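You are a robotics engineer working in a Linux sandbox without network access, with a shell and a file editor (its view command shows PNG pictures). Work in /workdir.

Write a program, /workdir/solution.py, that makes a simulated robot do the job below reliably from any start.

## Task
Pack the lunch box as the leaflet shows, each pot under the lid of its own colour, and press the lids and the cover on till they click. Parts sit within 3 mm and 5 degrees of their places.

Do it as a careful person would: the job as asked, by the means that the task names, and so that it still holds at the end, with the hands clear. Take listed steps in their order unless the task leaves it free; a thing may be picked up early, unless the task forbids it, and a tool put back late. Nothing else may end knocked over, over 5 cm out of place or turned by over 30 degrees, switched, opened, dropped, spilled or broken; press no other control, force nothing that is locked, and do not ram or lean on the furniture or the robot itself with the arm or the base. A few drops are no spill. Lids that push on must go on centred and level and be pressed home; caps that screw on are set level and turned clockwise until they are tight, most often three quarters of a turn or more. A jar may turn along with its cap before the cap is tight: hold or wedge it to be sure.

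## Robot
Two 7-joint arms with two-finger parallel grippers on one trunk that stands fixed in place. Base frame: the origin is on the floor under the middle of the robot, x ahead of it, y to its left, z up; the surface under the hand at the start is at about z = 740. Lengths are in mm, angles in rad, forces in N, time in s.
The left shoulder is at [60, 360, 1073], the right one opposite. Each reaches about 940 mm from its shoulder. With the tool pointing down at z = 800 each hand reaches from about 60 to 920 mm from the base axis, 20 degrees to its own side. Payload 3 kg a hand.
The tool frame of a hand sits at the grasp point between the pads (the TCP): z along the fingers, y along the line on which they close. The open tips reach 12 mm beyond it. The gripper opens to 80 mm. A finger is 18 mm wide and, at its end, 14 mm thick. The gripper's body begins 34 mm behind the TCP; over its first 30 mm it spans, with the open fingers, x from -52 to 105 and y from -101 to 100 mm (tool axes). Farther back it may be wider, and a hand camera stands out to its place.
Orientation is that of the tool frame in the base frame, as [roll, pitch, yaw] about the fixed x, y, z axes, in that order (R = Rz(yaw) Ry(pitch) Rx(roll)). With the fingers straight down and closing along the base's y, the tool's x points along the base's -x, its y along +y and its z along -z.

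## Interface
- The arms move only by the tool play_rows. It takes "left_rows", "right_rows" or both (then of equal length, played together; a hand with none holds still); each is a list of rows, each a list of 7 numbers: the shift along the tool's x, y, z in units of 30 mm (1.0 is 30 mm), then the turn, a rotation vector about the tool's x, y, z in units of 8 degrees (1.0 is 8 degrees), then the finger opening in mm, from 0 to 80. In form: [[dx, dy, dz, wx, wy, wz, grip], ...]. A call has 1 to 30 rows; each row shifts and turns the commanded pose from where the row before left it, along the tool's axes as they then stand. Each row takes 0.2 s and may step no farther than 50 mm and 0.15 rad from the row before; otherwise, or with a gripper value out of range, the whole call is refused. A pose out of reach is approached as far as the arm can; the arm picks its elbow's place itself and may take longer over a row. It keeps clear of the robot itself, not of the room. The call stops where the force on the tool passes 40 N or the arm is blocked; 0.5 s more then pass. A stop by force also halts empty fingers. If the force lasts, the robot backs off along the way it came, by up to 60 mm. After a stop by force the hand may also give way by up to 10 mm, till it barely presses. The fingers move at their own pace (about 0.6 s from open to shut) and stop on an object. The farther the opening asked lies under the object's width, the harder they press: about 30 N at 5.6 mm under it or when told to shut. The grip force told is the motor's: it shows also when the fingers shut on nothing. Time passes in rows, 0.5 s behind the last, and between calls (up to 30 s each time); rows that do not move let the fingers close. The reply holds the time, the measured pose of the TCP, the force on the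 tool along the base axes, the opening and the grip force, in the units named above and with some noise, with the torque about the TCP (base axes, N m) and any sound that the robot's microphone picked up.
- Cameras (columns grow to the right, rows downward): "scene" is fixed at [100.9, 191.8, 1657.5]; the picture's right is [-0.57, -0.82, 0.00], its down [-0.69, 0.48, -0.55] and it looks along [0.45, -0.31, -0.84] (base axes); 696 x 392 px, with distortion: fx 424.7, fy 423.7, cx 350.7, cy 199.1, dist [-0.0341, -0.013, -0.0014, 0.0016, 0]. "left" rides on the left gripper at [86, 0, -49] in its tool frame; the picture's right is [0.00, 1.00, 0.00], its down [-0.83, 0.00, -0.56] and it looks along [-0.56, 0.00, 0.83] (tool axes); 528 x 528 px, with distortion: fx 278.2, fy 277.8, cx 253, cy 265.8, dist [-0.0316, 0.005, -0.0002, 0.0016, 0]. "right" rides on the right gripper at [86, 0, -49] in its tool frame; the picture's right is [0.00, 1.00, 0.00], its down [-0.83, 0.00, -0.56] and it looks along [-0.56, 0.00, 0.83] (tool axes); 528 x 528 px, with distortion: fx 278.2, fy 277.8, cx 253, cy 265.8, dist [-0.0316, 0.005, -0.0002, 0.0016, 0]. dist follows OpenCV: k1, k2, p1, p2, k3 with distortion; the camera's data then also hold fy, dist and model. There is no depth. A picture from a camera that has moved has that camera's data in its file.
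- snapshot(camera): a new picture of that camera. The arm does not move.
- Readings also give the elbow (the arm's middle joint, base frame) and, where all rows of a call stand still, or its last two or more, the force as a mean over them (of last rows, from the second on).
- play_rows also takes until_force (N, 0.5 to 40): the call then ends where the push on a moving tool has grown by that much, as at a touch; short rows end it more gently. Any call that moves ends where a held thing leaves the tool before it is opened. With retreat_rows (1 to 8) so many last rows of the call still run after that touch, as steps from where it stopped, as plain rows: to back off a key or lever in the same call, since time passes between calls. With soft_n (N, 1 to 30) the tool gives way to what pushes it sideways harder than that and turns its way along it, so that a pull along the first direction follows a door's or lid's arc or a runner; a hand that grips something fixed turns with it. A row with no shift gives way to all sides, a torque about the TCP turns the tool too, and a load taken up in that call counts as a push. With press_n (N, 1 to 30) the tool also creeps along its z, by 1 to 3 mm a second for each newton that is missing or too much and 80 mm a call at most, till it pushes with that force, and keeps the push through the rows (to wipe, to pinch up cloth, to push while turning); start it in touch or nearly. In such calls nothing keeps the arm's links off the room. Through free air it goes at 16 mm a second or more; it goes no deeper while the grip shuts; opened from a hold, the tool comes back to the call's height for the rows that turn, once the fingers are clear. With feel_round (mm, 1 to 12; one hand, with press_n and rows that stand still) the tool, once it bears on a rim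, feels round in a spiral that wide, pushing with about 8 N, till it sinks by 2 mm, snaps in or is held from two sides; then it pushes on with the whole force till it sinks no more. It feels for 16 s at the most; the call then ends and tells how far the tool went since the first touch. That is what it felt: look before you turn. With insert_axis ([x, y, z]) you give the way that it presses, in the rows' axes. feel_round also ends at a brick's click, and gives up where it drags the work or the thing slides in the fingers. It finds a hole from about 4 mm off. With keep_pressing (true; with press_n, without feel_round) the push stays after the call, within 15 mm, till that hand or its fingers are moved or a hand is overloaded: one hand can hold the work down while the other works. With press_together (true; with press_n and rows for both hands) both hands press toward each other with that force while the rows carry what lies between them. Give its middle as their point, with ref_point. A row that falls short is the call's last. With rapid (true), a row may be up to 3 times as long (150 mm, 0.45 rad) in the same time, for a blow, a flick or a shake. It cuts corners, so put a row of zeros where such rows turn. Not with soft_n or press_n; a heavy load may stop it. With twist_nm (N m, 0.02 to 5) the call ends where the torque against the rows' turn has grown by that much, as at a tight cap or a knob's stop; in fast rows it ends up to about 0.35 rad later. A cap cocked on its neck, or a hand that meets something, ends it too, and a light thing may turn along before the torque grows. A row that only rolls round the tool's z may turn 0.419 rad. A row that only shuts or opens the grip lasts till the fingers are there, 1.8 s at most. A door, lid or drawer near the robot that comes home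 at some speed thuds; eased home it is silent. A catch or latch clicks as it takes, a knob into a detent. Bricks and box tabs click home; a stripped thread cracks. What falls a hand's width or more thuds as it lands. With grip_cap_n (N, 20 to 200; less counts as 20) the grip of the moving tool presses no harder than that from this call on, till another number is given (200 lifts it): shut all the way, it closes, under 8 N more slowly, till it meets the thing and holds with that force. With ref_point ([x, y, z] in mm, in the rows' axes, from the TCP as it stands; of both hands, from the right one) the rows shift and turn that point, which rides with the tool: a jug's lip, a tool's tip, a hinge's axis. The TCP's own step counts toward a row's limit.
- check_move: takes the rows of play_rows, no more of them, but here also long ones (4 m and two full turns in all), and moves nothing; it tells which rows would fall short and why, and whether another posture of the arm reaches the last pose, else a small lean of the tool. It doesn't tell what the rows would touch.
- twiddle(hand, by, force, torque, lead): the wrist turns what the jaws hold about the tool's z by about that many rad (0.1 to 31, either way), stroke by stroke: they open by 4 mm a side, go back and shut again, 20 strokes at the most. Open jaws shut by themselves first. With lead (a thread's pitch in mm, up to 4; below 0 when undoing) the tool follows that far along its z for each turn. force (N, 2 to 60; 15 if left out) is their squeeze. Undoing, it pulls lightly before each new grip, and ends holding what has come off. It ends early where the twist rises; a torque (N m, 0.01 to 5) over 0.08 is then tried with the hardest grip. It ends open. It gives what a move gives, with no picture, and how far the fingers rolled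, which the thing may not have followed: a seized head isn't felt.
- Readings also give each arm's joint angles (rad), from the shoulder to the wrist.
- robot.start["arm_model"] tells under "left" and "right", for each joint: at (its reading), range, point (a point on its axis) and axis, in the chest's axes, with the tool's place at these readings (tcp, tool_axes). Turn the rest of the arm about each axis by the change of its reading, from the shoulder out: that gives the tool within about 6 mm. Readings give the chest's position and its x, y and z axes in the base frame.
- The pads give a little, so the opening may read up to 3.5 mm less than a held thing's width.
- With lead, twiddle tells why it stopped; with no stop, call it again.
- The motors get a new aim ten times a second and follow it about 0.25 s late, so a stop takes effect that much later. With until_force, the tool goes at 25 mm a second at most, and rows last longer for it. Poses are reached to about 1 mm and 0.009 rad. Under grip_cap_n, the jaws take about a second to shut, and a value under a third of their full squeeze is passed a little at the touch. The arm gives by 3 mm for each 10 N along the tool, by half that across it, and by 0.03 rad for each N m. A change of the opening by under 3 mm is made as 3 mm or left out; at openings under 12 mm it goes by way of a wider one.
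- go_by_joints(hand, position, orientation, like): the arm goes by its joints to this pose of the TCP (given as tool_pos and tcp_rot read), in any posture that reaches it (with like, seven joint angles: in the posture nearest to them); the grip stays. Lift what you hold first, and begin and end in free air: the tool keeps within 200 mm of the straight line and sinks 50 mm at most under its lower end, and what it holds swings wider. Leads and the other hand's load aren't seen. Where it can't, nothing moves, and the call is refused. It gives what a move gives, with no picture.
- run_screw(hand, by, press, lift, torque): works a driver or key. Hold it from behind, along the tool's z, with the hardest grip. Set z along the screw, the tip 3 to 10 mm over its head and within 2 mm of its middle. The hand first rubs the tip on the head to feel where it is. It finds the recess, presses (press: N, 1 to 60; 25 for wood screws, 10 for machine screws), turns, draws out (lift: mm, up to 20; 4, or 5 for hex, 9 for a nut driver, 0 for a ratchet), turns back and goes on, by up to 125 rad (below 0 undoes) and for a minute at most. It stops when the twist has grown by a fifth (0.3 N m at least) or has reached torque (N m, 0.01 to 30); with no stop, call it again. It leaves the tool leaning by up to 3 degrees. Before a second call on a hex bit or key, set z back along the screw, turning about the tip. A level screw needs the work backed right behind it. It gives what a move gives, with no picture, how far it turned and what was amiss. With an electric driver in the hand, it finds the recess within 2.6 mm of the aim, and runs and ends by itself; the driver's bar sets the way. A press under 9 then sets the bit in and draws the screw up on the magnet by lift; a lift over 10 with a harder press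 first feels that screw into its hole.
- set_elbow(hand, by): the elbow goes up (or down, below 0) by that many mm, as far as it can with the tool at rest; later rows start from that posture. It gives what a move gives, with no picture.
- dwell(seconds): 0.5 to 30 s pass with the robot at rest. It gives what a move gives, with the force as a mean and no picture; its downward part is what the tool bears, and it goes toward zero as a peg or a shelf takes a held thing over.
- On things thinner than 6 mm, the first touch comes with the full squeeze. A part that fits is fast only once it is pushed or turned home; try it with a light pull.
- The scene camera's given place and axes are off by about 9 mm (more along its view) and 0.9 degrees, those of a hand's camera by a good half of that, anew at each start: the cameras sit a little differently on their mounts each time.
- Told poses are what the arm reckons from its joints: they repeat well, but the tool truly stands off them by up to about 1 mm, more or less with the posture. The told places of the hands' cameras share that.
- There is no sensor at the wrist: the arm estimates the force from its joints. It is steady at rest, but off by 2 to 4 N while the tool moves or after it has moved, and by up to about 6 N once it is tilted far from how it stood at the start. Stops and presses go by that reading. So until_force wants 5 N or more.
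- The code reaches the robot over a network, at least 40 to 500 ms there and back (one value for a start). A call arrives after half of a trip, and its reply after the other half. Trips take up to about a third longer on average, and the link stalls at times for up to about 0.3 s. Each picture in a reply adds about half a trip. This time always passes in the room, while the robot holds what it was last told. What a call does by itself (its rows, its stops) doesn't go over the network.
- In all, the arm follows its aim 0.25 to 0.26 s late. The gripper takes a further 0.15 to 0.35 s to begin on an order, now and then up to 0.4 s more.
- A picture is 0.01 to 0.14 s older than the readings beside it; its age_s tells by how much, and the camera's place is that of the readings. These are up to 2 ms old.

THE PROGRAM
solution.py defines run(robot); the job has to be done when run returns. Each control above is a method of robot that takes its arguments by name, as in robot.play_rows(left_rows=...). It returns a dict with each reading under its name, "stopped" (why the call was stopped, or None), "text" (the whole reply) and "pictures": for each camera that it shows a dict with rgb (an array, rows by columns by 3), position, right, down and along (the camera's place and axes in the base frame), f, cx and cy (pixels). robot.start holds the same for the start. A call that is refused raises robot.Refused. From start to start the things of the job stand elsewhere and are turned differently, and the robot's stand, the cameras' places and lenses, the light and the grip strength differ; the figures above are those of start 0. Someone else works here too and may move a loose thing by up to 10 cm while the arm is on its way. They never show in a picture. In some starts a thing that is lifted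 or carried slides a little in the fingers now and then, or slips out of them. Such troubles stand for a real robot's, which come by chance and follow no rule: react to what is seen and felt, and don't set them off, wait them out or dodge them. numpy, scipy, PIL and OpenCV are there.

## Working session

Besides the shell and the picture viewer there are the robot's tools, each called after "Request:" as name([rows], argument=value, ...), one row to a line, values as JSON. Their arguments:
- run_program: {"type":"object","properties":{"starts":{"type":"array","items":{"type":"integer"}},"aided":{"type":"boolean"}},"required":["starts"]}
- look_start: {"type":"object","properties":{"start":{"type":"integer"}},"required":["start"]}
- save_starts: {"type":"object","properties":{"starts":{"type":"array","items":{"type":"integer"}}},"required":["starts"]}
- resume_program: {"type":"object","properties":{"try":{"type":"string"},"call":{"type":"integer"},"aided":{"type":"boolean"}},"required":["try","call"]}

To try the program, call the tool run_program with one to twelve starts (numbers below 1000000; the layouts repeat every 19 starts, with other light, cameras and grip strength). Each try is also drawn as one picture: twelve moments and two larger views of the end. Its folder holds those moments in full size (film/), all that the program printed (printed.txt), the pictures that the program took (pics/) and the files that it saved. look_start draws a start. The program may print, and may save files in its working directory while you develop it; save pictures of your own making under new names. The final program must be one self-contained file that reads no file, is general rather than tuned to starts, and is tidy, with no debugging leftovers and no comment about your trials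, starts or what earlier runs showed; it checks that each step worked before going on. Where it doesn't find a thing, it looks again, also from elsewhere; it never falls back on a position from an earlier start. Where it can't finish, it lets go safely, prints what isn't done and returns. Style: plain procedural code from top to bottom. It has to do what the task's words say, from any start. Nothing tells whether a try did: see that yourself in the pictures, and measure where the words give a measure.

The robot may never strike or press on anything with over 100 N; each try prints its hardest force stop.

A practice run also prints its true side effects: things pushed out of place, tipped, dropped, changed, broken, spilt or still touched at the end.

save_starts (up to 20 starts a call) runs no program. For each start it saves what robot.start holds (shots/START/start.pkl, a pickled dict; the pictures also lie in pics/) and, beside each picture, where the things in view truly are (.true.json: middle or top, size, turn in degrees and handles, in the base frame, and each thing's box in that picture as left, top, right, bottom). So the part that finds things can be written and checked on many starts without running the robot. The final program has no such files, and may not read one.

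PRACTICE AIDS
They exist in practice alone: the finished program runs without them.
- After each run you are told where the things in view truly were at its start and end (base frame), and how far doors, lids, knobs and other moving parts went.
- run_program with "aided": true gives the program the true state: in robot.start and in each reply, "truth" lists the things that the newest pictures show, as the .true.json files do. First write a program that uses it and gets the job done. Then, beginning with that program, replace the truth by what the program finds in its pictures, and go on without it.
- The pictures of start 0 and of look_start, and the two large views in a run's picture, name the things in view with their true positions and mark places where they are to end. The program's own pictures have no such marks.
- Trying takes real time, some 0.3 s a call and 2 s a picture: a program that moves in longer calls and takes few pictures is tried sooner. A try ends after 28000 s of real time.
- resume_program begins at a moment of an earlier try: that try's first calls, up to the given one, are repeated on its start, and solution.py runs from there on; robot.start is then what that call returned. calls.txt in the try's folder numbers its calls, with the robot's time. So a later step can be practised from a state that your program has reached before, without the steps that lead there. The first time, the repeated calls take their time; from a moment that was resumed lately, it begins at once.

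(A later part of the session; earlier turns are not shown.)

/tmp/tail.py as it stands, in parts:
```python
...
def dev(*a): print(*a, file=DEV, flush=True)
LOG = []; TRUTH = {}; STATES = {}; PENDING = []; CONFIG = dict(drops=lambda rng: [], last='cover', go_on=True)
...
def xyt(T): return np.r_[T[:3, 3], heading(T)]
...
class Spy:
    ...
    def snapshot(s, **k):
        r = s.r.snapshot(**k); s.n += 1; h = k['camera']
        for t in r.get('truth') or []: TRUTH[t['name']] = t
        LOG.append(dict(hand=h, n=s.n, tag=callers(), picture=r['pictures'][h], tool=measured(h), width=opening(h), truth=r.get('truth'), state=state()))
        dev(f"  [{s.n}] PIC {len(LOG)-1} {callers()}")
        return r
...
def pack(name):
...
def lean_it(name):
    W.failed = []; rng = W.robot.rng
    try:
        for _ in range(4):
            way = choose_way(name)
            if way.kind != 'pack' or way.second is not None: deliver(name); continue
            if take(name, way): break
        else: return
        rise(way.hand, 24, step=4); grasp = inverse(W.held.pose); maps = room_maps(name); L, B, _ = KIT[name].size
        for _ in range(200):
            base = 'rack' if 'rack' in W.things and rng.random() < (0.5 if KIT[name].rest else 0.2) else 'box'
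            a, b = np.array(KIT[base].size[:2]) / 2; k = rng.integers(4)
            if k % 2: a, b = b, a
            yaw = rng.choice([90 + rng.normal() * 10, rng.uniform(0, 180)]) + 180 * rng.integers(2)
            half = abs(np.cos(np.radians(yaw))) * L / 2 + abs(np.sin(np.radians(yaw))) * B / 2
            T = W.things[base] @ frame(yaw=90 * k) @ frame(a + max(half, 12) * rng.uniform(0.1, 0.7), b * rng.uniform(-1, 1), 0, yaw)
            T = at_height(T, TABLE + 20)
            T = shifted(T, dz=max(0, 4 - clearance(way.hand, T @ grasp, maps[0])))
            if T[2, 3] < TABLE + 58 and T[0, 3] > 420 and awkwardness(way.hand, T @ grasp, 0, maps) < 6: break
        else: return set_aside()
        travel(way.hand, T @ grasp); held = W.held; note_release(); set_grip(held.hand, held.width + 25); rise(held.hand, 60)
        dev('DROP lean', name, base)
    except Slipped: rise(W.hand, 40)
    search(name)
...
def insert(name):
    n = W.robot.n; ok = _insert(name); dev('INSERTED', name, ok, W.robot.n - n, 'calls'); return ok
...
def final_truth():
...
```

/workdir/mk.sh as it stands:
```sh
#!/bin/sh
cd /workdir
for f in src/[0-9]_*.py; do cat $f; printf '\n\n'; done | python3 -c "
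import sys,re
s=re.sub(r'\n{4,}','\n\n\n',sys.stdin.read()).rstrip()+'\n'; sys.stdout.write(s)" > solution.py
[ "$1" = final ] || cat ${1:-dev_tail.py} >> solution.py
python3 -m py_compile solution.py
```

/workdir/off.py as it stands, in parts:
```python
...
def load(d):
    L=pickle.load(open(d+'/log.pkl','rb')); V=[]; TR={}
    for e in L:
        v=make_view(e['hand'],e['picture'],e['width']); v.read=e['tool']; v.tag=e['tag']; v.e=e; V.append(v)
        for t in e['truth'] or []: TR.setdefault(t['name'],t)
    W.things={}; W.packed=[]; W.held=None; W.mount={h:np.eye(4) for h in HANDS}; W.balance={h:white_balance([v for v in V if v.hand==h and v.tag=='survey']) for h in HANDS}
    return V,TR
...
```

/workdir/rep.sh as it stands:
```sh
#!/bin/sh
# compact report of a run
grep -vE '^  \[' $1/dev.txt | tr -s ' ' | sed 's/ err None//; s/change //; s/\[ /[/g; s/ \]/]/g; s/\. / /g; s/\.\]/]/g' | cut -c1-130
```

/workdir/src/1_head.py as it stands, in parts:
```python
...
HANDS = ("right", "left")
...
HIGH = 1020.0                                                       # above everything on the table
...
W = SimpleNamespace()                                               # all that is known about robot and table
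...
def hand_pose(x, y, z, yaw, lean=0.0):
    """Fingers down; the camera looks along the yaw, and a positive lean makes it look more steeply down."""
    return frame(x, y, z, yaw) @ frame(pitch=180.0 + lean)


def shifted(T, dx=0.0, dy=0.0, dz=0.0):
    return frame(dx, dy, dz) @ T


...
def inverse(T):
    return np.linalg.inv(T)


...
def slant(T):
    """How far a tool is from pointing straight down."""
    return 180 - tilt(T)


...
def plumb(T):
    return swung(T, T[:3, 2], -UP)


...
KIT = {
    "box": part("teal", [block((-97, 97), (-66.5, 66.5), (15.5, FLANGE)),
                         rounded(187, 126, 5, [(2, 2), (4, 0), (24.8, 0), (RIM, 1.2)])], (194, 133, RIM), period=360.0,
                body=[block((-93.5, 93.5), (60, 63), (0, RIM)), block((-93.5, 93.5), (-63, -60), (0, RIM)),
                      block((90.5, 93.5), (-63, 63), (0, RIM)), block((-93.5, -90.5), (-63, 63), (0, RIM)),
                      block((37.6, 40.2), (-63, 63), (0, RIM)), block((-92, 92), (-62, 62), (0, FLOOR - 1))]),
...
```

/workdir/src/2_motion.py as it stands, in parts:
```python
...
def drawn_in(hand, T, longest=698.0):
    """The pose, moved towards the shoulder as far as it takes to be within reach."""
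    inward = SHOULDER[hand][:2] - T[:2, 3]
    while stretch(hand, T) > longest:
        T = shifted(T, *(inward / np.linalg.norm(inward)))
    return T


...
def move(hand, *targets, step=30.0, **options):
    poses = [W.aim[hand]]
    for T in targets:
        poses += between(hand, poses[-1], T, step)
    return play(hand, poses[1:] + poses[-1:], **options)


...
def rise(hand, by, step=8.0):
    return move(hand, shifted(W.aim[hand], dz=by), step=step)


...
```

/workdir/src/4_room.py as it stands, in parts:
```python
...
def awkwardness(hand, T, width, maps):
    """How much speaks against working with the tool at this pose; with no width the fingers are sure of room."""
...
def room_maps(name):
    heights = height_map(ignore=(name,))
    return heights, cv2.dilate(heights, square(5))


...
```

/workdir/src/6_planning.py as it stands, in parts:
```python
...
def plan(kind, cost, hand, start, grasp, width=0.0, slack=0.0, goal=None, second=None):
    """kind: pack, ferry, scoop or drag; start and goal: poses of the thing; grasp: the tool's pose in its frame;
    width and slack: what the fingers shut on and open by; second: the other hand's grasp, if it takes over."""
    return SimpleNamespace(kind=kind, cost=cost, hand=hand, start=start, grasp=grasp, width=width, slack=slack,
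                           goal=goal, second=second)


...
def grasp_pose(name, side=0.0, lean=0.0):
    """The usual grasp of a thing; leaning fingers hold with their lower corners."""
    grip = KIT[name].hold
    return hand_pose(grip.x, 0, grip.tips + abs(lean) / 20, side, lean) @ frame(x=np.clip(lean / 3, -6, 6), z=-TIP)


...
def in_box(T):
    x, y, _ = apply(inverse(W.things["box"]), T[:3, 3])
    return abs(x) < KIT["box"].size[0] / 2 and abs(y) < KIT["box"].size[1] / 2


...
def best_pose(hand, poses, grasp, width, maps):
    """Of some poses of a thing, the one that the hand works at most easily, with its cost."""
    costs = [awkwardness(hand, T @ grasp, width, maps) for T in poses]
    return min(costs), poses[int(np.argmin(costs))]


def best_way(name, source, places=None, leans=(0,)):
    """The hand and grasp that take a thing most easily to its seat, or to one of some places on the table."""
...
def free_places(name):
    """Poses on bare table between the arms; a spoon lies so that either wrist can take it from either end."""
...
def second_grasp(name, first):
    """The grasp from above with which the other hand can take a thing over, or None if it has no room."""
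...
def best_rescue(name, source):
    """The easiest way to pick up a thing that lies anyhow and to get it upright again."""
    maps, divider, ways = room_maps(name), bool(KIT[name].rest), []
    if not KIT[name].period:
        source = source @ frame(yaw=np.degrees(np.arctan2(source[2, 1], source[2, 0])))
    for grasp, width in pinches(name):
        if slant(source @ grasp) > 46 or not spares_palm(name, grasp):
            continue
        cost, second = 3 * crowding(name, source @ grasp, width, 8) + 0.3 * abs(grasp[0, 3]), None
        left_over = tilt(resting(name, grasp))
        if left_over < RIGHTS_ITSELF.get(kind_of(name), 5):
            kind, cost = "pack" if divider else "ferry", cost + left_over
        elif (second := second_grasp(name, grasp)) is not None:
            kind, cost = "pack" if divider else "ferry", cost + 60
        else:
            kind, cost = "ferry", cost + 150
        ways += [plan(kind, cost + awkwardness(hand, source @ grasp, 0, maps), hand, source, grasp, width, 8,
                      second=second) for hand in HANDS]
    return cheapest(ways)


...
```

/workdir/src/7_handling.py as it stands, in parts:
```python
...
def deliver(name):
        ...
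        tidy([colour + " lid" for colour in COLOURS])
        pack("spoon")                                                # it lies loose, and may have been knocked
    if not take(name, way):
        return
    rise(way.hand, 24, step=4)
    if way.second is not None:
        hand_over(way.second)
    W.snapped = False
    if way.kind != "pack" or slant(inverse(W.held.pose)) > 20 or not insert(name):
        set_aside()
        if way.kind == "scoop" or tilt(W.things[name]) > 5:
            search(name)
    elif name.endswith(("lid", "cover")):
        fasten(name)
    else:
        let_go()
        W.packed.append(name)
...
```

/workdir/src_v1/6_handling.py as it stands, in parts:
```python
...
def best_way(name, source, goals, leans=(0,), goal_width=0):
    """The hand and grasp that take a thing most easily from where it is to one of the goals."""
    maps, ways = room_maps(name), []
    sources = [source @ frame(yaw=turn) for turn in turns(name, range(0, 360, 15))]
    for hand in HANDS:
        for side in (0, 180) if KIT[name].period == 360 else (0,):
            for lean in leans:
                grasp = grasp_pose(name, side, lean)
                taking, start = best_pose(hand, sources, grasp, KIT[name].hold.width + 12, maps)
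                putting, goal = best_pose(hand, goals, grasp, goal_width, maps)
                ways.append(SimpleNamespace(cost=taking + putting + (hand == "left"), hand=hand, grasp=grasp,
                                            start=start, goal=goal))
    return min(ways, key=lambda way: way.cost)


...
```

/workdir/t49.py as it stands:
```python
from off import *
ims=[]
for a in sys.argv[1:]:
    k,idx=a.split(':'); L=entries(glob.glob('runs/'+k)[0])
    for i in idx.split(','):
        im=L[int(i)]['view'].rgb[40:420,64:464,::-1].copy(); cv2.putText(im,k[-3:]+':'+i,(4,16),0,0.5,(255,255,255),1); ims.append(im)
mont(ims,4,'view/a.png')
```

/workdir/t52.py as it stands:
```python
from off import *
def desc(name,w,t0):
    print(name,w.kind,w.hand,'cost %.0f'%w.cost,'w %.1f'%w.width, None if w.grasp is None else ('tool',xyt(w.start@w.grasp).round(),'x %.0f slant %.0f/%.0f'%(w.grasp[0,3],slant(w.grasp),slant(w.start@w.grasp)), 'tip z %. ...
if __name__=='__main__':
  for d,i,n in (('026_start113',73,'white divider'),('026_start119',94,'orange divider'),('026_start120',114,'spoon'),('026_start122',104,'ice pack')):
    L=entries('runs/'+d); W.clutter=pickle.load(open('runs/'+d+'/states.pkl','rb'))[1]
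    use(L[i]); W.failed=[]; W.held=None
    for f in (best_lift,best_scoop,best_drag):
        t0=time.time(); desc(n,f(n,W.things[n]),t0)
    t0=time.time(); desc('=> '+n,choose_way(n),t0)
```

```bash
cd /workdir && n=$(grep -n 'DROP orange' runs/033_start144/dev.txt | head -1 | cut -d: -f1); sed -n "$((n+28)),$((n+150))p" runs/033_start144/dev.txt | cut -c1-200 | grep -v 'circle>'
```

```text
TAKE orange divider right pack cost 157 slant 0/32 w 4 [ 561. -232.  755.   64.] 
  [125] approach>travel>move r n=21 pos [ 583.6 -287.9  868.3] F [-1.1  1.4  0.1] w 11.8 0.1 q [0.05 0.53 0.06]
  [126] approach>travel>move r n=3 pos [ 583.7 -288.   830.6] F [-1.4  0.7 -0.3] w 11.8 0.0 q [0.05 0.6  0.06]
  [127] PIC 34 take>approach>approach
SPOT orange divider True 0.90/122 change [ 0.3 -0.2  0.2 -0.1] err [0.8 0.4 0.2] tilt 32/32
  [128] take>line_up>move r n=4 pos [ 571.3 -281.   816.3] F [-0.8 -0.4  0.7] w 11.8 0.1 q [0.06 0.6  0.07]
  [129] deliver>take>line_up r n=4 pos [ 571.5 -281.2  807. ] F [0.  1.1 0. ] w 11.8 0.0 q [0.08 0.62 0.04]
  [130] deliver>take>line_up r n=4 pos [ 571.2 -281.5  806.7] F [-1.4  1.   0. ] w 11.8 0.0 q [0.08 0.62 0.04]
  [131] deliver>take>line_up r n=4 pos [ 570.5 -282.   806.4] F [-0.9  1.2  0.4] w 11.8 0.0 q [0.08 0.62 0.04]
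  [132] deliver>take>lower r n=5 pos [ 565.5 -279.1  796.8] F [-1.2  1.   0.1] w 11.8 0.1 q [0.08 0.62 0.04] stopped in row 5 (right hand): the force on the tool changed by as much as was asked; the c
  [133] take>shut_on>set_grip r n=3 pos [ 565.4 -279.   796.9] F [-1.8  1.3  0.4] w 2.9 37.1 q [0.08 0.62 0.04]
  [134] deliver>rise>move r n=7 pos [ 565.5 -279.6  821. ] F [-1.4  0.5 -1.2] w 2.9 37.2 q [0.08 0.58 0.04]
  [135] sight_seat>travel>move r n=3 pos [ 565.1 -279.7  852.5] F [-1.1  1.7 -0.6] w 2.9 37.1 q [0.08 0.52 0.04]
  [136] sight_seat>travel>move r n=14 pos [580.7 -80.8 851.9] F [ 0.4  0.1 -0.7] w 2.9 37.8 q [ 0.61  0.45 -0.11]
  [137] PIC 35 insert>insert>sight_seat
HOLD orange divider [0.6 0.2 0.  1. ] 1.00/41 err [1.2 0.8 0.1] tilt 0/0
SPOT box True 0.76/271 change [-0.1  0.6  0.  -0.1] err [0.9 0.2 0. ] tilt 0/0
  [138] insert>insert>move r n=7 pos [580.3 -54.4 843.3] F [ 0.5 -1.4 -0.1] w 2.9 36.9 q [ 0.64  0.5  -0.11]
  [139] insert>line_up>move r n=3 pos [580.2 -54.3 828.1] F [-1.2  0.5  1.3] w 2.9 36.7 q [ 0.63  0.53 -0.1 ]
  [140] insert>insert>line_up r n=4 pos [580.9 -54.2 817.8] F [0.4 0.1 2.5] w 2.9 36.8 q [ 0.63  0.55 -0.1 ]
  [141] insert>insert>line_up r n=4 pos [580.9 -54.1 818. ] F [ 0.5 -0.5  1.9] w 2.9 36.8 q [ 0.63  0.55 -0.1 ]
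  [142] insert>insert>line_up r n=4 pos [580.1 -53.2 818.3] F [-0.1  0.2  0.7] w 2.9 37.1 q [ 0.63  0.55 -0.1 ]
  [143] insert>insert>line_up r n=4 pos [580.1 -53.1 818.5] F [0.6 0.2 1.8] w 2.9 36.9 q [ 0.63  0.55 -0.1 ]
  [144] insert>insert>line_up r n=4 pos [581.  -53.1 818.3] F [0.4 0.4 1.5] w 2.9 37.4 q [ 0.63  0.55 -0.1 ]
  [145] insert>insert>line_up r n=4 pos [580.5 -52.8 818.3] F [-1.   0.4  1.2] w 2.9 37.1 q [ 0.63  0.55 -0.09]
  [146] insert>insert>line_up r n=4 pos [580.7 -53.8 817.7] F [-0.8 -0.1  0.6] w 2.9 36.9 q [ 0.63  0.55 -0.09]
  [147] insert>insert>line_up r n=4 pos [580.8 -53.3 818. ] F [0.1 0.4 1.5] w 2.9 36.7 q [ 0.63  0.55 -0.1 ]
  [148] insert>insert>line_up r n=4 pos [580.6 -53.1 817.9] F [-1.   0.6  0.4] w 2.9 37.1 q [ 0.63  0.55 -0.1 ]
  [149] insert>insert>lower r n=30 pos [580.8 -52.7 790.5] F [-2.6  0.   5.6] w 2.9 36.4 q [ 0.63  0.61 -0.09]
  [150] insert>insert>lower r n=5 pos [580.7 -52.6 788.6] F [0.7 0.4 1.1] w 2.9 37.3 q [ 0.63  0.61 -0.09] stopped in row 5 (right hand): the force on the tool changed by as much as was asked; the com
INSERTED orange divider True 16 calls
  [151] deliver>let_go>set_grip r n=3 pos [580.7 -52.7 788.6] F [ 0.5 -0.1  1.4] w 13.9 0.0 q [ 0.63  0.61 -0.09]
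  [152] let_go>rise>move r n=6 pos [580.5 -53.1 806.9] F [-0.1 -0.1 -0.2] w 13.9 0.0 q [ 0.63  0.57 -0.09]
  [153] look_at_box>travel>move r n=3 pos [581.  -52.5 844.3] F [ 0.5  0.  -0.1] w 79.9 0.1 q [ 0.63  0.5  -0.1 ]
  [154] look_at_box>travel>move r n=3 pos [630.1 -80.8 845. ] F [ 0.  -0.2 -0.5] w 79.9 0.1 q [ 0.55  0.57 -0.1 ]
  [155] PIC 36 verified>tidy>look_at_box
SPOT box True 0.94/399 change [-0.5  1.5  0.  -0.6] err [0.4 0.7 0. ] tilt 0/0
PLACED orange divider False [0.4 0.4] 0.57/81
  [158] PIC 37 search>search>circle
  [160] PIC 38 search>search>circle
  [162] PIC 39 search>search>circle
  [165] PIC 40 search>examine>circle
  [168] PIC 41 search>examine>circle
  [171] PIC 42 search>examine>circle
  [173] PIC 43 search>examine>circle
  [176] PIC 44 search>examine>circle
  [179] PIC 45 search>examine>circle
FOUND orange divider pics 37-45 [634. -53. 757. 179.] err [0.6 0.8 0.8] tilt 8/8 in box 6s
TAKE orange divider right pack cost 9 slant 0/8 w 4 [634. -53. 757. 179.] 
  [180] approach>travel>move r n=29 pos [613.2 -53.6 872.9] F [1.6 0.4 0.9] w 12.5 0.1 q [ 0.61  0.47 -0.1 ]
  [181] approach>travel>move r n=3 pos [613.3 -53.6 836.8] F [ 0.  -0.1  1.3] w 12.5 0.1 q [ 0.6   0.55 -0.09]
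  [182] PIC 46 take>approach>approach
SPOT orange divider True 1.00/135 change [0.4 0.1 0.  0.1] err [0.2 0.7 0.8] tilt 8/8
  [183] take>line_up>move r n=3 pos [612.9 -53.5 822.3] F [0.3 0.5 1.2] w 12.5 0.1 q [ 0.6   0.58 -0.09]
  [184] deliver>take>line_up r n=4 pos [613.  -53.6 812.8] F [0.8 0.1 2. ] w 12.5 0.0 q [ 0.6   0.6  -0.09]
  [185] deliver>take>line_up r n=4 pos [613.  -53.6 812.3] F [1.2 1.4 1.8] w 12.5 0.2 q [ 0.6   0.6  -0.09]
  [186] deliver>take>line_up r n=4 pos [612.3 -53.2 813.1] F [0.  0.  0.7] w 12.5 0.0 q [ 0.61  0.6  -0.09]
  [187] deliver>take>line_up r n=4 pos [613.1 -53.4 812.9] F [-0.1 -0.2  1.6] w 12.5 0.2 q [ 0.6   0.6  -0.09]
  [188] deliver>take>lower r n=8 pos [612.5 -53.6 791.3] F [0.2 0.2 1. ] w 12.5 0.0 q [ 0.6   0.65 -0.09]
  [189] take>shut_on>set_grip r n=3 pos [612.2 -53.7 790.2] F [-0.6  1.2  1.3] w 3.1 36.4 q [ 0.6   0.65 -0.09]
  [190] deliver>rise>move r n=7 pos [612.1 -53.4 815. ] F [ 0.7  0.4 -3.6] w 3.1 36.9 q [ 0.6   0.59 -0.09]
  [191] sight_seat>travel>move r n=3 pos [612.3 -53.5 847.7] F [ 1.2  0.8 -2.7] w 3.1 37.0 q [ 0.6   0.52 -0.09]
  [192] sight_seat>travel>move r n=3 pos [615.3 -79.9 847.2] F [ 0.3  1.4 -1.4] w 3.1 36.4 q [ 0.5   0.53 -0.04]
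  [193] PIC 47 insert>insert>sight_seat
HOLD orange divider [23.9  1.1 -2.1 -3.2] 0.43/149 err [-19.9  -0.7  -2.1] tilt 17/1
SPOT box False 0.00/361 change [0. 0. 0. 0.] err [  2.4  25.7 -51. ] tilt 0/9
  [196] PIC 48 search>search>circle
  [198] PIC 49 search>search>circle
  [200] PIC 50 search>search>circle
  [201] take_turn>park>move r n=24 pos [ 383.1 -601.6 1021.3] F [0.8 0.8 0.7] w 3.1 37.1 q [-0.4  -0.38 -0.24]
  [202] JOINTS survey>take_turn>park right [-0.4  -0.38 -0.24  2.6  -0.12  0.93 -0.55] -> [-0.25 -0.41 -0.39  2.61 -0.19  0.93 -0.49] [379.5, -600.0, 1019.7] 1.1s None
  [203] search>survey>move l n=2 pos [ 379.5  559.8 1019.8] F [0.3 0.2 0.2] w 79.9 0.0 q [-0.23 -0.48 -0.33]
  [204] search>survey>move l n=15 pos [ 538.3  199.2 1019.4] F [ 0.3 -0.2  0. ] w 79.9 0.1 q [0.15 0.18 0.14]
  [205] PIC 51 search>search>survey
  [206] search>survey>move l n=11 pos [ 738.6  399.6 1017.7] F [-0.2 -0.3  0. ] w 79.9 0.0 q [-0.05  0.66 -0.  ]
  [207] PIC 52 search>search>survey
  [208] search>survey>move l n=8 pos [ 749.5  201.  1018.4] F [ 1.  -0.6 -0.1] w 79.9 0.1 q [0.17 0.8  0.07]
  [209] PIC 53 search>search>survey
  [210] search>survey>move l n=8 pos [ 682.    10.7 1018.7] F [0.7 0.3 0.2] w 79.9 0.0 q [0.4  0.8  0.13]
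  [211] PIC 54 search>search>survey
  [212] take_turn>park>move l n=23 pos [ 377.9  560.2 1019.7] F [ 0.5 -0.7 -1.1] w 79.9 0.0 q [-0.19 -0.49 -0.37]
  [213] JOINTS survey>take_turn>park left [-0.19 -0.49 -0.37  2.67 -0.21  0.95 -0.4 ] -> [-0.19 -0.5  -0.37  2.68 -0.22  0.94 -0.39] [379.0, 559.9, 1019.4] 0.9s None
  [214] search>survey>move r n=2 pos [ 379.3 -600.2 1020.1] F [ 0.5 -0.1 -0.1] w 3.1 36.8 q [-0.25 -0.41 -0.39]
  [215] search>survey>move r n=7 pos [ 519.5 -700.2 1019.1] F [-1.3  0.9  0. ] w 3.1 37.4 q [-0.23  0.36 -0.38]
  [216] PIC 55 search>search>survey
  [217] search>survey>move r n=10 pos [ 539.  -449.8 1020.2] F [-1.1  0.  -0.9] w 3.1 36.7 q [ 0.03  0.13 -0.2 ]
  [218] PIC 56 search>search>survey
  [219] search>survey>move r n=9 pos [ 759.1 -449.9 1019.1] F [-0.7  0.4 -0.1] w 3.1 36.8 q [-0.03  0.78 -0.15]
  [220] PIC 57 search>search>survey
  [221] search>survey>move r n=11 pos [ 744.5 -174.3 1019.5] F [ 0.3 -0.1 -0.9] w 3.1 37.3 q [ 0.27  0.8  -0.04]
  [222] PIC 58 search>search>survey
  [223] search>survey>move r n=9 pos [ 538.5 -130.4 1019.9] F [-0.8  0.1  0. ] w 3.1 37.4 q [0.36 0.24 0.02]
  [224] PIC 59 search>search>survey
FOUND box pics 48-59 [ 392. -573.  740.  -67.] err [ -2.3   1.4 -17. ] tilt 0/9 in box 1s
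  [225] sight_seat>travel>move r n=17 pos [ 387.  -573.3 1019.9] F [ 1.  -0.2  1.3] w 3.1 36.5 q [ 0.05 -0.63 -0.74]
  [226] PIC 60 insert>insert>sight_seat
HOLD orange divider [-24.1  -1.8   7.7   3.3] 0.92/98 err [ 2.2  0.7 -0.4] tilt 17/16
SPOT box False 0.12/202 change [ 0.  0.  0. -0.] err [ -2.3   1.4 -17. ] tilt 0/9
  [228] PIC 61 search>search>circle
  [230] PIC 62 search>search>circle
  [232] PIC 63 search>search>circle
```

```bash
cd /workdir && python3 t49.py 033_start144:34,35,36,40,42,44,46,47
```

```text
(no output)
```

View /workdir/view/a.png

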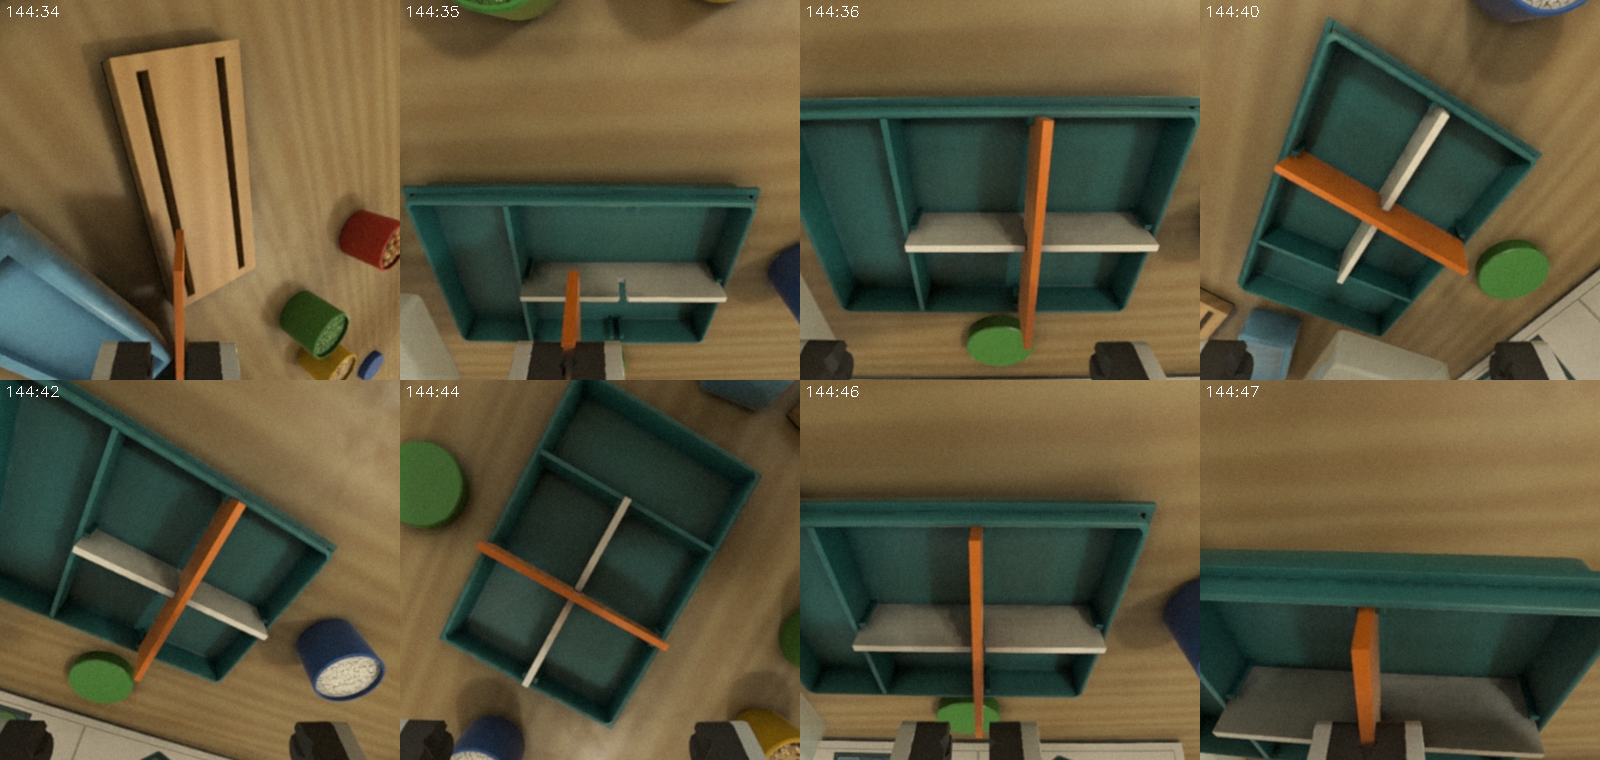

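```bash
cd /workdir && python3 - <<'EOF'
def sub(f,a,b):
    s=open(f).read(); assert s.count(a)==1,(f,a,s.count(a)); open(f,'w').write(s.replace(a,b))
f='src/6_planning.py'
sub(f,'''    maps, divider, ways = room_maps(name), bool(KIT[name].rest), []
''','''    maps, ways = room_maps(name), []
''')
sub(f,'''            kind, cost = "pack" if divider else "ferry", cost + left_over
        elif (second := second_grasp(name, grasp)) is not None:
            kind, cost = "pack" if divider else "ferry", cost + 60
        else:
            kind, cost = "ferry", cost + 150
        ways += [plan(kind, cost + awkwardness(hand, source @ grasp, 0, maps), hand, source, grasp, width, 8,
''','''            cost += left_over
        else:
            second = second_grasp(name, grasp)
            cost += 150 if second is None else 60
        ways += [plan("ferry", cost + awkwardness(hand, source @ grasp, 0, maps), hand, source, grasp, width, 8,
''')
sub(f,'''to get it upright again."""''','''to get it upright on the table again."""''')
f='src/7_handling.py'
sub(f,'''    rise(way.hand, 24, step=4)
    if way.second''','''    if KIT[name].rest and in_box(way.start):                         # a divider that is askew jams and lifts the box
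        move(way.hand, shifted(plumb(W.aim[way.hand]), dz=8), step=2)
    rise(way.hand, 24, step=4)
    if way.second''')
sub(f,'''    if way.kind != "pack" or slant(inverse(W.held.pose)) > 20 or not insert(name):''','''    if way.kind != "pack" or not insert(name):''')
EOF
python3 lint.py; cat exp.sh; grep -n "slant(inverse" src/*.py
cat > /tmp/resume_tail.py <<'EOF'


def resume(folder, call, body):
    global run
    def run(robot):
        states, clutter = pickle.load(open('/workdir/runs/' + folder + '/states.pkl', 'rb'))
        log = pickle.load(open('/workdir/runs/' + folder + '/log.pkl', 'rb'))
        state = states.get(call) or [e for e in log if e['n'] == call][0]['state']
        vars(W).update(state); W.clutter = clutter; W.robot = Spy(robot); W.reply = robot.start
        try: body()
        except Exception: dev(traceback.format_exc())
        pickle.dump(LOG, open('log.pkl', 'wb')); pickle.dump((STATES, W.clutter), open('states.pkl', 'wb'))
def body():
    W.failed = []; pack('orange divider')
    move('right', drawn_in('right', hand_pose(*W.things['box'][:2, 3], HIGH, 0, 20))); snapshot('right'); final_truth()
resume('033_start144', 181, body)
EOF
cat dev_tail.py /tmp/resume_tail.py > /tmp/tail.py; ./mk.sh /tmp/tail.py; sed -n '179,183p' runs/033_start144/calls.txt
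```

```text
unused ['run']
long []
#!/bin/sh
cd /workdir; cat dev_tail.py exp_head.py $1 > /tmp/tail.py; ./mk.sh /tmp/tail.py
179 342.0 s snapshot
180 353.2 s play_rows
181 354.4 s play_rows
182 354.6 s snapshot
183 356.1 s play_rows
```

Request:
resume_program(try="033_start144", call=181, aided=true)

```text
start 144: the program crashed; ended at 354 s after 0 calls; force stops 0; side effects: none; picture: runs/034_start144/film.png
truly, at the start (base frame, mm): lunch box middle [630.0, -80.0, 753.0], turned -90.0 degrees; white divider middle [495.0, -285.0, 760.0], turned -104.0 degrees; orange divider middle [535.0, -295.0, 760.0], turned -104.0 degrees; red pot middle [371.0, -142.0, 761.0], turned 49.0 degrees; yellow pot middle [459.0, -21.0, 761.0], turned -13.0 degrees; green pot middle [465.0, -107.0, 761.0], turned -142.0 degrees; blue pot middle [633.0, 80.0, 761.0], turned 127.0 degrees; ice pack middle [613.0, -273.0, 757.0], turned 9.0 degrees; picnic spoon middle [526.0, -414.0, 746.0], turned 104.0 degrees; red lid middle [798.0, 230.0, 746.0], turned -142.0 degrees; yellow lid middle [589.0, 200.0, 746.0], turned -25.0 degrees; green lid middle [757.0, -68.0, 746.0], turned 43.0 degrees; blue lid middle [350.0, 179.0, 746.0], turned 55.0 degrees; lunch box cover middle [732.0, -308.0, 768.0], turned -90.0 degrees; slotted block middle [515.0, -290.0, 746.0], turned -104.0 degrees; grinding cone middle [530.0, 335.0, 753.0], turned -90.0 degrees
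truly, at the end (base frame, mm): lunch box middle [632.0, -80.0, 753.0], turned -90.0 degrees; white divider middle [633.0, -54.0, 760.0], turned -90.0 degrees; orange divider middle [631.0, -54.0, 772.0], turned 179.0 degrees; red pot middle [371.0, -142.0, 761.0], turned 49.0 degrees; yellow pot middle [459.0, -21.0, 761.0], turned -13.0 degrees; green pot middle [465.0, -107.0, 761.0], turned -142.0 degrees; blue pot middle [633.0, 80.0, 761.0], turned 127.0 degrees; ice pack middle [613.0, -273.0, 757.0], turned 9.0 degrees; picnic spoon middle [526.0, -414.0, 746.0], turned 104.0 degrees; red lid middle [798.0, 230.0, 746.0], turned -142.0 degrees; yellow lid middle [589.0, 200.0, 746.0], turned -25.0 degrees; green lid middle [757.0, -68.0, 746.0], turned 43.0 degrees; blue lid middle [350.0, 179.0, 746.0], turned 55.0 degrees; lunch box cover middle [732.0, -308.0, 768.0], turned -90.0 degrees; slotted block middle [515.0, -290.0, 746.0], turned -104.0 degrees; leaflet middle [917.0, -60.0, 873.0], turned -90.0 degrees
Traceback (most recent call last):
  File "solution.py", line 1866, in run
    vars(W).update(state); W.clutter = clutter; W.robot = Spy(robot); W.reply = robot.start
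                                                          ~~~^^^^^^^
  File "solution.py", line 1726, in __init__
    s.rng = np.random.default_rng(int(robot.start['pictures']['scene']['rgb'].sum()))
                                      ~~~~~~~~~~~~~~~~~~~~~~~^^^^^^^^^
KeyError: 'scene'
```

```bash
cd /workdir; ./rep.sh runs/034*; grep -E 'deliver>move|deliver>rise|set_aside' runs/034*/dev.txt | cut -c1-160 | head -20
```

```text
(no output)
```

```bash
cd /workdir && sed -i "s|int(robot.start\['pictures'\]\['scene'\]\['rgb'\].sum())|int(robot.start['pictures']['scene']['rgb'].sum()) if 'scene' in robot.start['pictures'] else 0|" dev_tail.py && cat dev_tail.py /tmp/resume_tail.py > /tmp/tail.py; ./mk.sh /tmp/tail.py; cp /tmp/resume_tail.py resume_tail.py
```

```text
(no output)
```

Request:
resume_program(try="033_start144", call=181, aided=true)

```text
start 144: the program ran to its end; ended at 470 s after 64 calls; force stops 0; side effects: none; picture: runs/035_start144/film.png
truly, at the start (base frame, mm): lunch box middle [630.0, -80.0, 753.0], turned -90.0 degrees; white divider middle [495.0, -285.0, 760.0], turned -104.0 degrees; orange divider middle [535.0, -295.0, 760.0], turned -104.0 degrees; red pot middle [371.0, -142.0, 761.0], turned 49.0 degrees; yellow pot middle [459.0, -21.0, 761.0], turned -13.0 degrees; green pot middle [465.0, -107.0, 761.0], turned -142.0 degrees; blue pot middle [633.0, 80.0, 761.0], turned 127.0 degrees; ice pack middle [613.0, -273.0, 757.0], turned 9.0 degrees; picnic spoon middle [526.0, -414.0, 746.0], turned 104.0 degrees; red lid middle [798.0, 230.0, 746.0], turned -142.0 degrees; yellow lid middle [589.0, 200.0, 746.0], turned -25.0 degrees; green lid middle [757.0, -68.0, 746.0], turned 43.0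 degrees; blue lid middle [350.0, 179.0, 746.0], turned 55.0 degrees; lunch box cover middle [732.0, -308.0, 768.0], turned -90.0 degrees; slotted block middle [515.0, -290.0, 746.0], turned -104.0 degrees; grinding cone middle [530.0, 335.0, 753.0], turned -90.0 degrees
truly, at the end (base frame, mm): lunch box middle [629.0, -80.0, 753.0], turned -90.0 degrees; white divider middle [629.0, -54.0, 760.0], turned -90.0 degrees; orange divider middle [629.0, -53.0, 760.0], turned 180.0 degrees; red pot middle [371.0, -142.0, 761.0], turned 49.0 degrees; yellow pot middle [459.0, -21.0, 761.0], turned -13.0 degrees; green pot middle [465.0, -107.0, 761.0], turned -142.0 degrees; blue pot middle [633.0, 80.0, 761.0], turned 127.0 degrees; ice pack middle [613.0, -273.0, 757.0], turned 9.0 degrees; picnic spoon middle [526.0, -414.0, 746.0], turned 104.0 degrees; red lid middle [798.0, 230.0, 746.0], turned -142.0 degrees; yellow lid middle [589.0, 200.0, 746.0], turned -25.0 degrees; green lid middle [757.0, -68.0, 746.0], turned 43.0 degrees; blue lid middle [350.0, 179.0, 746.0], turned 55.0 degrees; lunch box cover middle [732.0, -308.0, 768.0], turned -90.0 degrees; thumb nut middle [530.0, 460.0, 746.0], turned -90.0 degrees; leaflet middle [917.0, -60.0, 873.0], turned -90.0 degrees
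```

```bash
cd /workdir; ./rep.sh runs/035*; grep -E 'deliver>move|deliver>rise|set_aside' runs/035*/dev.txt | cut -c1-160 | head -20
```

```text
TAKE orange divider right ferry cost 9 slant 0/8 w 4 [634 -53 757 179] 
SPOT orange divider True 1.00/133 [0.3 0.1 0 0.1] err [0.3 0.7 0.8] tilt 8/8
SLIP orange divider
FOUND orange divider pics 1-9 [510 106 740 -90] err [0 0.8 0] tilt 0/0 7s
TAKE orange divider right pack cost 1 slant 0/0 w 4 [510 106 740 90] 
SPOT orange divider True 1.00/103 [0.2 -0.8 -0 -0] err [0.8 1.1 0] tilt 0/0
HOLD orange divider [-0.2 -0.6 -0 -0.1] 0.99/183 err [0.2 -0.2 0.2] tilt 0/0
SPOT box True 0.95/418 [0.6 -3.4 0 0.4] err [0 0.1 0] tilt 0/0
INSERTED orange divider True 13 calls
SPOT box True 0.96/403 [-0.2 0.1 0 0.1] err [0.1 0.3 0] tilt 0/0
PLACED orange divider True [-0.2 0.18] 1.00/81
FINAL wd 0.4/0/-0 od 0.6/0/-0 rp 313.3/-4 yp 211.4/-4 gp 158.4/-4 bp 170.3/-4 rl 286.1/-37 yl 295.2/-37 gl 166.0/-37 bl 363.5/-37 
  [7] pack>deliver>move r n=5 pos [612.5 -53.8 798.8] F [ 0.1  1.3 -0.7] w 3.1 37.2 q [ 0.52  0.65 -0.01]
  [8] deliver>rise>move r n=7 pos [612.5 -53.8 822.5] F [-0.4  0.9 -0.4] w 3.1 37.0 q [ 0.52  0.6  -0.02]
  [9] set_aside>travel>move r n=2 pos [612.5 -53.9 839.4] F [ 0.5  0.  -0.1] w 3.1 37.1 q [ 0.52  0.57 -0.02]
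  [10] set_aside>travel>move r n=13 pos [508.6  93.1 840.6] F [ 0.2 -0.8  0.4] w 0.0 25.4 q [0.49 0.61 0.32] stopped in row 13 (right hand): the held thing left
  [44] deliver>rise>move r n=7 pos [509.4 120.6 794.5] F [ 0.2  0.6 -0.5] w 3.4 36.7 q [0.48 0.77 0.37]
```

```bash
cd /workdir && cat > t57.py <<'EOF'
from t52 import *
seen=set()
for d in sorted(glob.glob('runs/0[23][2-7]_start*'),reverse=True):
    k=int(d.split('start')[1])%19
    if k in seen or '/034' in d or '/035' in d: continue
    try: L=pickle.load(open(d+'/log.pkl','rb'))
    except Exception: continue
    seen.add(k); W.clutter=pickle.load(open(d+'/states.pkl','rb'))[1]
    e=[e for e in L if 'approach' in e['tag']][0]; vars(W).update(e['state']); W.failed=[]; W.held=None; out=[]
    n='white divider'; P=free_places(n); spots=sorted({tuple(T[:2,3].round().tolist()) for T in P})
    res=[]
    for h in HANDS:
        if P:
            g=grasp_pose(n); c,T=best_pose(h,P,g,12,room_maps(n)); w=best_way(n,T); res.append('%s %.0f %s then %s %.0f'%(h,c,xyt(T)[[0,1,3]].round(),w.hand,w.cost))
    print(k,d[5:],len(spots),res,flush=True)
EOF
python3 t57.py
```

```text
5 033_start157 6 ['right 0 [ 414. -322.   60.] then right 0', 'left 2 [ 414. -322. -120.] then right 0']
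3 033_start155 1 ['right 2 [414. 302.  30.] then left 3', 'left 0 [414. 302. -30.] then left 2']
1 033_start153 6 ['right 0 [462.  14.  90.] then right 1', 'left 0 [462. -10. -90.] then right 1']
0 033_start152 6 ['right 0 [414. 110.  90.] then right 1', 'left 0 [414. 206. -60.] then right 1']
18 033_start151 2 ['right 0 [414. 182.  90.] then right 0', 'left 0 [414. 182. -60.] then right 0']
16 033_start149 6 ['right 0 [414. -10.  90.] then right 0', 'left 0 [414.  14. -90.] then right 0']
12 033_start145 6 ['right 0 [462. 230.  90.] then right 0', 'left 0 [462. 230. -60.] then right 0']
11 033_start144 6 ['right 0 [510.  86.  90.] then right 0', 'left 0 [462. 230. -60.] then right 0']
10 033_start143 6 ['right 0 [486. 134.  90.] then right 1', 'left 0 [486. 134. -60.] then right 1']
9 033_start142 6 ['right 0 [438.  62.  90.] then right 1', 'left 0 [414.  62. -90.] then right 1']
8 033_start141 0 []
7 033_start140 6 ['right 0 [ 414. -274.   60.] then right 1', 'left 0 [ 414. -274. -120.] then right 1']
6 032_start139 4 ['right 0 [ 606. -466.   60.] then right 0', 'left 0 [414. 278. -60.] then right 1']
4 032_start137 5 ['right 0 [414. 230.  90.] then right 1', 'left 0 [414. 230. -60.] then right 1']
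2 032_start135 6 ['right 0 [414. -34.  90.] then right 0', 'left 0 [438. -34. -90.] then right 0']
17 027_start131 6 ['right 0 [414. 134.  90.] then right 0', 'left 0 [414. 206. -60.] then right 1']
15 027_start129 6 ['right 0 [462. -82.  90.] then right 0', 'left 0 [486. -82. -90.] then right 0']
14 027_start128 6 ['right 0 [414. -34.  90.] then right 1', 'left 0 [414. -34. -90.] then right 1']
13 027_start127 6 ['right 0 [ 414. -418.   30.] then right 1', 'left 0 [462. 254. -60.] then right 1']
```

```bash
cd /workdir && ls && wc -l src/*.py && cat t57.py && grep -n "def free_places" -A45 src/*.py
```

```text
__pycache__
ba.py
cfg.sh
col.py
dev_survey.py
dev_tail.py
e1.py
exp.sh
exp_head.py
geo.py
ik.py
lib0.py
lint.py
m1.py
m2.py
m3.py
m4.py
m8.npy
mk.sh
ml.py
mont.py
off.py
pics
rep.sh
resume_tail.py
runs
sh.py
sh2.py
shots
solution.py
src
src_v1
src_v2
src_v3
src_v4
src_v5
src_v6
src_v7
start0
sum.sh
t1.py
t10.py
t11.py
t12.py
t13.py
t14.py
t15.py
t16.py
t17.py
t18.py
t19.py
t2.py
t20.py
t21.py
t22.py
t23.py
t24.py
t25.py
t26.py
t27.py
t28.py
t29.py
t3.py
t30.py
t31.py
t32.py
t33.py
t34.py
t35.py
t36.py
t37.py
t38.py
t39.py
t4.py
t40.py
t41.py
t42.py
t43.py
t44.py
t45.py
t46.py
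t47.py
t48.py
t49.py
t5.py
t50.py
t51.py
t52.py
t53.py
t54.py
t55.py
t56.py
t57.py
t6.py
t7.py
t8.py
t9.py
tr.py
view
  249 src/1_head.py
  153 src/2_motion.py
  437 src/3_vision.py
  139 src/4_room.py
   98 src/5_looking.py
  224 src/6_planning.py
  388 src/7_handling.py
 1688 total
from t52 import *
seen=set()
for d in sorted(glob.glob('runs/0[23][2-7]_start*'),reverse=True):
    k=int(d.split('start')[1])%19
    if k in seen or '/034' in d or '/035' in d: continue
    try: L=pickle.load(open(d+'/log.pkl','rb'))
    except Exception: continue
    seen.add(k); W.clutter=pickle.load(open(d+'/states.pkl','rb'))[1]
    e=[e for e in L if 'approach' in e['tag']][0]; vars(W).update(e['state']); W.failed=[]; W.held=None; out=[]
    n='white divider'; P=free_places(n); spots=sorted({tuple(T[:2,3].round().tolist()) for T in P})
    res=[]
    for h in HANDS:
        if P:
            g=grasp_pose(n); c,T=best_pose(h,P,g,12,room_maps(n)); w=best_way(n,T); res.append('%s %.0f %s then %s %.0f'%(h,c,xyt(T)[[0,1,3]].round(),w.hand,w.cost))
    print(k,d[5:],len(spots),res,flush=True)
src/6_planning.py:67:def free_places(name):
src/6_planning.py-68-    """Poses on bare table between the arms; a spoon lies so that either wrist can take it from either end."""
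src/6_planning.py-69-    yaws = (-30, 0, 30, 150, 180, 210) if KIT[name].period == 360 else range(0, 360, 30)
src/6_planning.py-70-    room = CELL * cv2.distanceTransform((height_map(ignore=(name,)) == 0).astype(np.uint8), cv2.DIST_L2, 5)
src/6_planning.py-71-    spots = GRID[::4, ::4][(room > np.hypot(*KIT[name].size[:2]) / 2 + 20)[::4, ::4]]
src/6_planning.py-72-    distances = np.linalg.norm(spots - (520, -80), axis=1) + 999 * (spots[:, 0] < NEAR)
src/6_planning.py-73-    nearest = [k for k in np.argsort(distances)[:6] if distances[k] < 400]
src/6_planning.py-74-    return [frame(x, y, TABLE, yaw) for x, y in spots[nearest] for yaw in yaws]
src/6_planning.py-75-
src/6_planning.py-76-
src/6_planning.py-77-# ---------------------------------------------------------------- picking up what has fallen
src/6_planning.py-78-
src/6_planning.py-79-RIGHTS_ITSELF = {"pot": 30.0, "lid": 50.0}                           # let go at less of a tilt, it falls upright
src/6_planning.py-80-REACH_OVER = 78.0                                                    # between two hands side by side on one thing
src/6_planning.py-81-
src/6_planning.py-82-
src/6_planning.py-83-def pinches(name):
src/6_planning.py-84-    """Grasps from all sides of a thing, each with the width between the pads."""
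src/6_planning.py-85-    grip, height, end = KIT[name].hold, KIT[name].size[2], extent(name)[0] / 2 - 11
src/6_planning.py-86-    if not KIT[name].period:
src/6_planning.py-87-        levels, past = ((28, 39.5), 6) if name.endswith("pot") else ((6.5,), 4.5)
src/6_planning.py-88-        for z, side, lean in product(levels, range(0, 360, 15), range(-180, 180, 10)):
src/6_planning.py-89-            yield hand_pose(0, 0, z, side, lean) @ frame(z=past - TIP), grip.width
src/6_planning.py-90-        for side, roll in product(range(0, 360, 15), (90, -90)):     # by its two faces
src/6_planning.py-91-            yield frame(z=height / 2, yaw=side, roll=roll) @ hand_pose(0, 0, 11, 0) @ frame(z=-TIP), height
src/6_planning.py-92-        return
src/6_planning.py-93-    stations = (grip.x, -end) if name == "spoon" else (grip.x, -end, end)
src/6_planning.py-94-    for x, roll, side in product(stations, (0,) if name == "cover" else (0, 90, 180, 270), (0, 180)):
src/6_planning.py-95-        across, deep = (height, grip.width) if roll % 180 else (grip.width, height)
src/6_planning.py-96-        tips = deep / 2 - min(7, deep + 0.3)
src/6_planning.py-97-        yield frame(x, 0, height / 2, roll=roll) @ hand_pose(0, 0, tips, side) @ frame(z=-TIP), across
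src/6_planning.py-98-
src/6_planning.py-99-
src/6_planning.py-100-def spares_palm(name, grasp):
src/6_planning.py-101-    return apply(inverse(grasp), KIT[name].corners)[:, 2].min() > PALM + 2
src/6_planning.py-102-
src/6_planning.py-103-
src/6_planning.py-104-def resting(name, grasp, place=np.eye(4)):
src/6_planning.py-105-    """The pose in which a thing held so is set down on a place: as upright as a leaning hand can make it."""
src/6_planning.py-106-    T = hand_pose(0, 0, 0, 0, np.degrees(np.arcsin(np.clip(grasp[2, 0], -0.52, 0.56)))) @ inverse(grasp)
src/6_planning.py-107-    return on_table(name, place @ shifted(T, *-middle(name, T)))
src/6_planning.py-108-
src/6_planning.py-109-
src/6_planning.py-110-def second_grasp(name, first):
src/6_planning.py-111-    """The grasp from above with which the other hand can take a thing over, or None if it has no room."""
src/6_planning.py-112-    x, camera_end = first[0, 3], first[0, 0]
```

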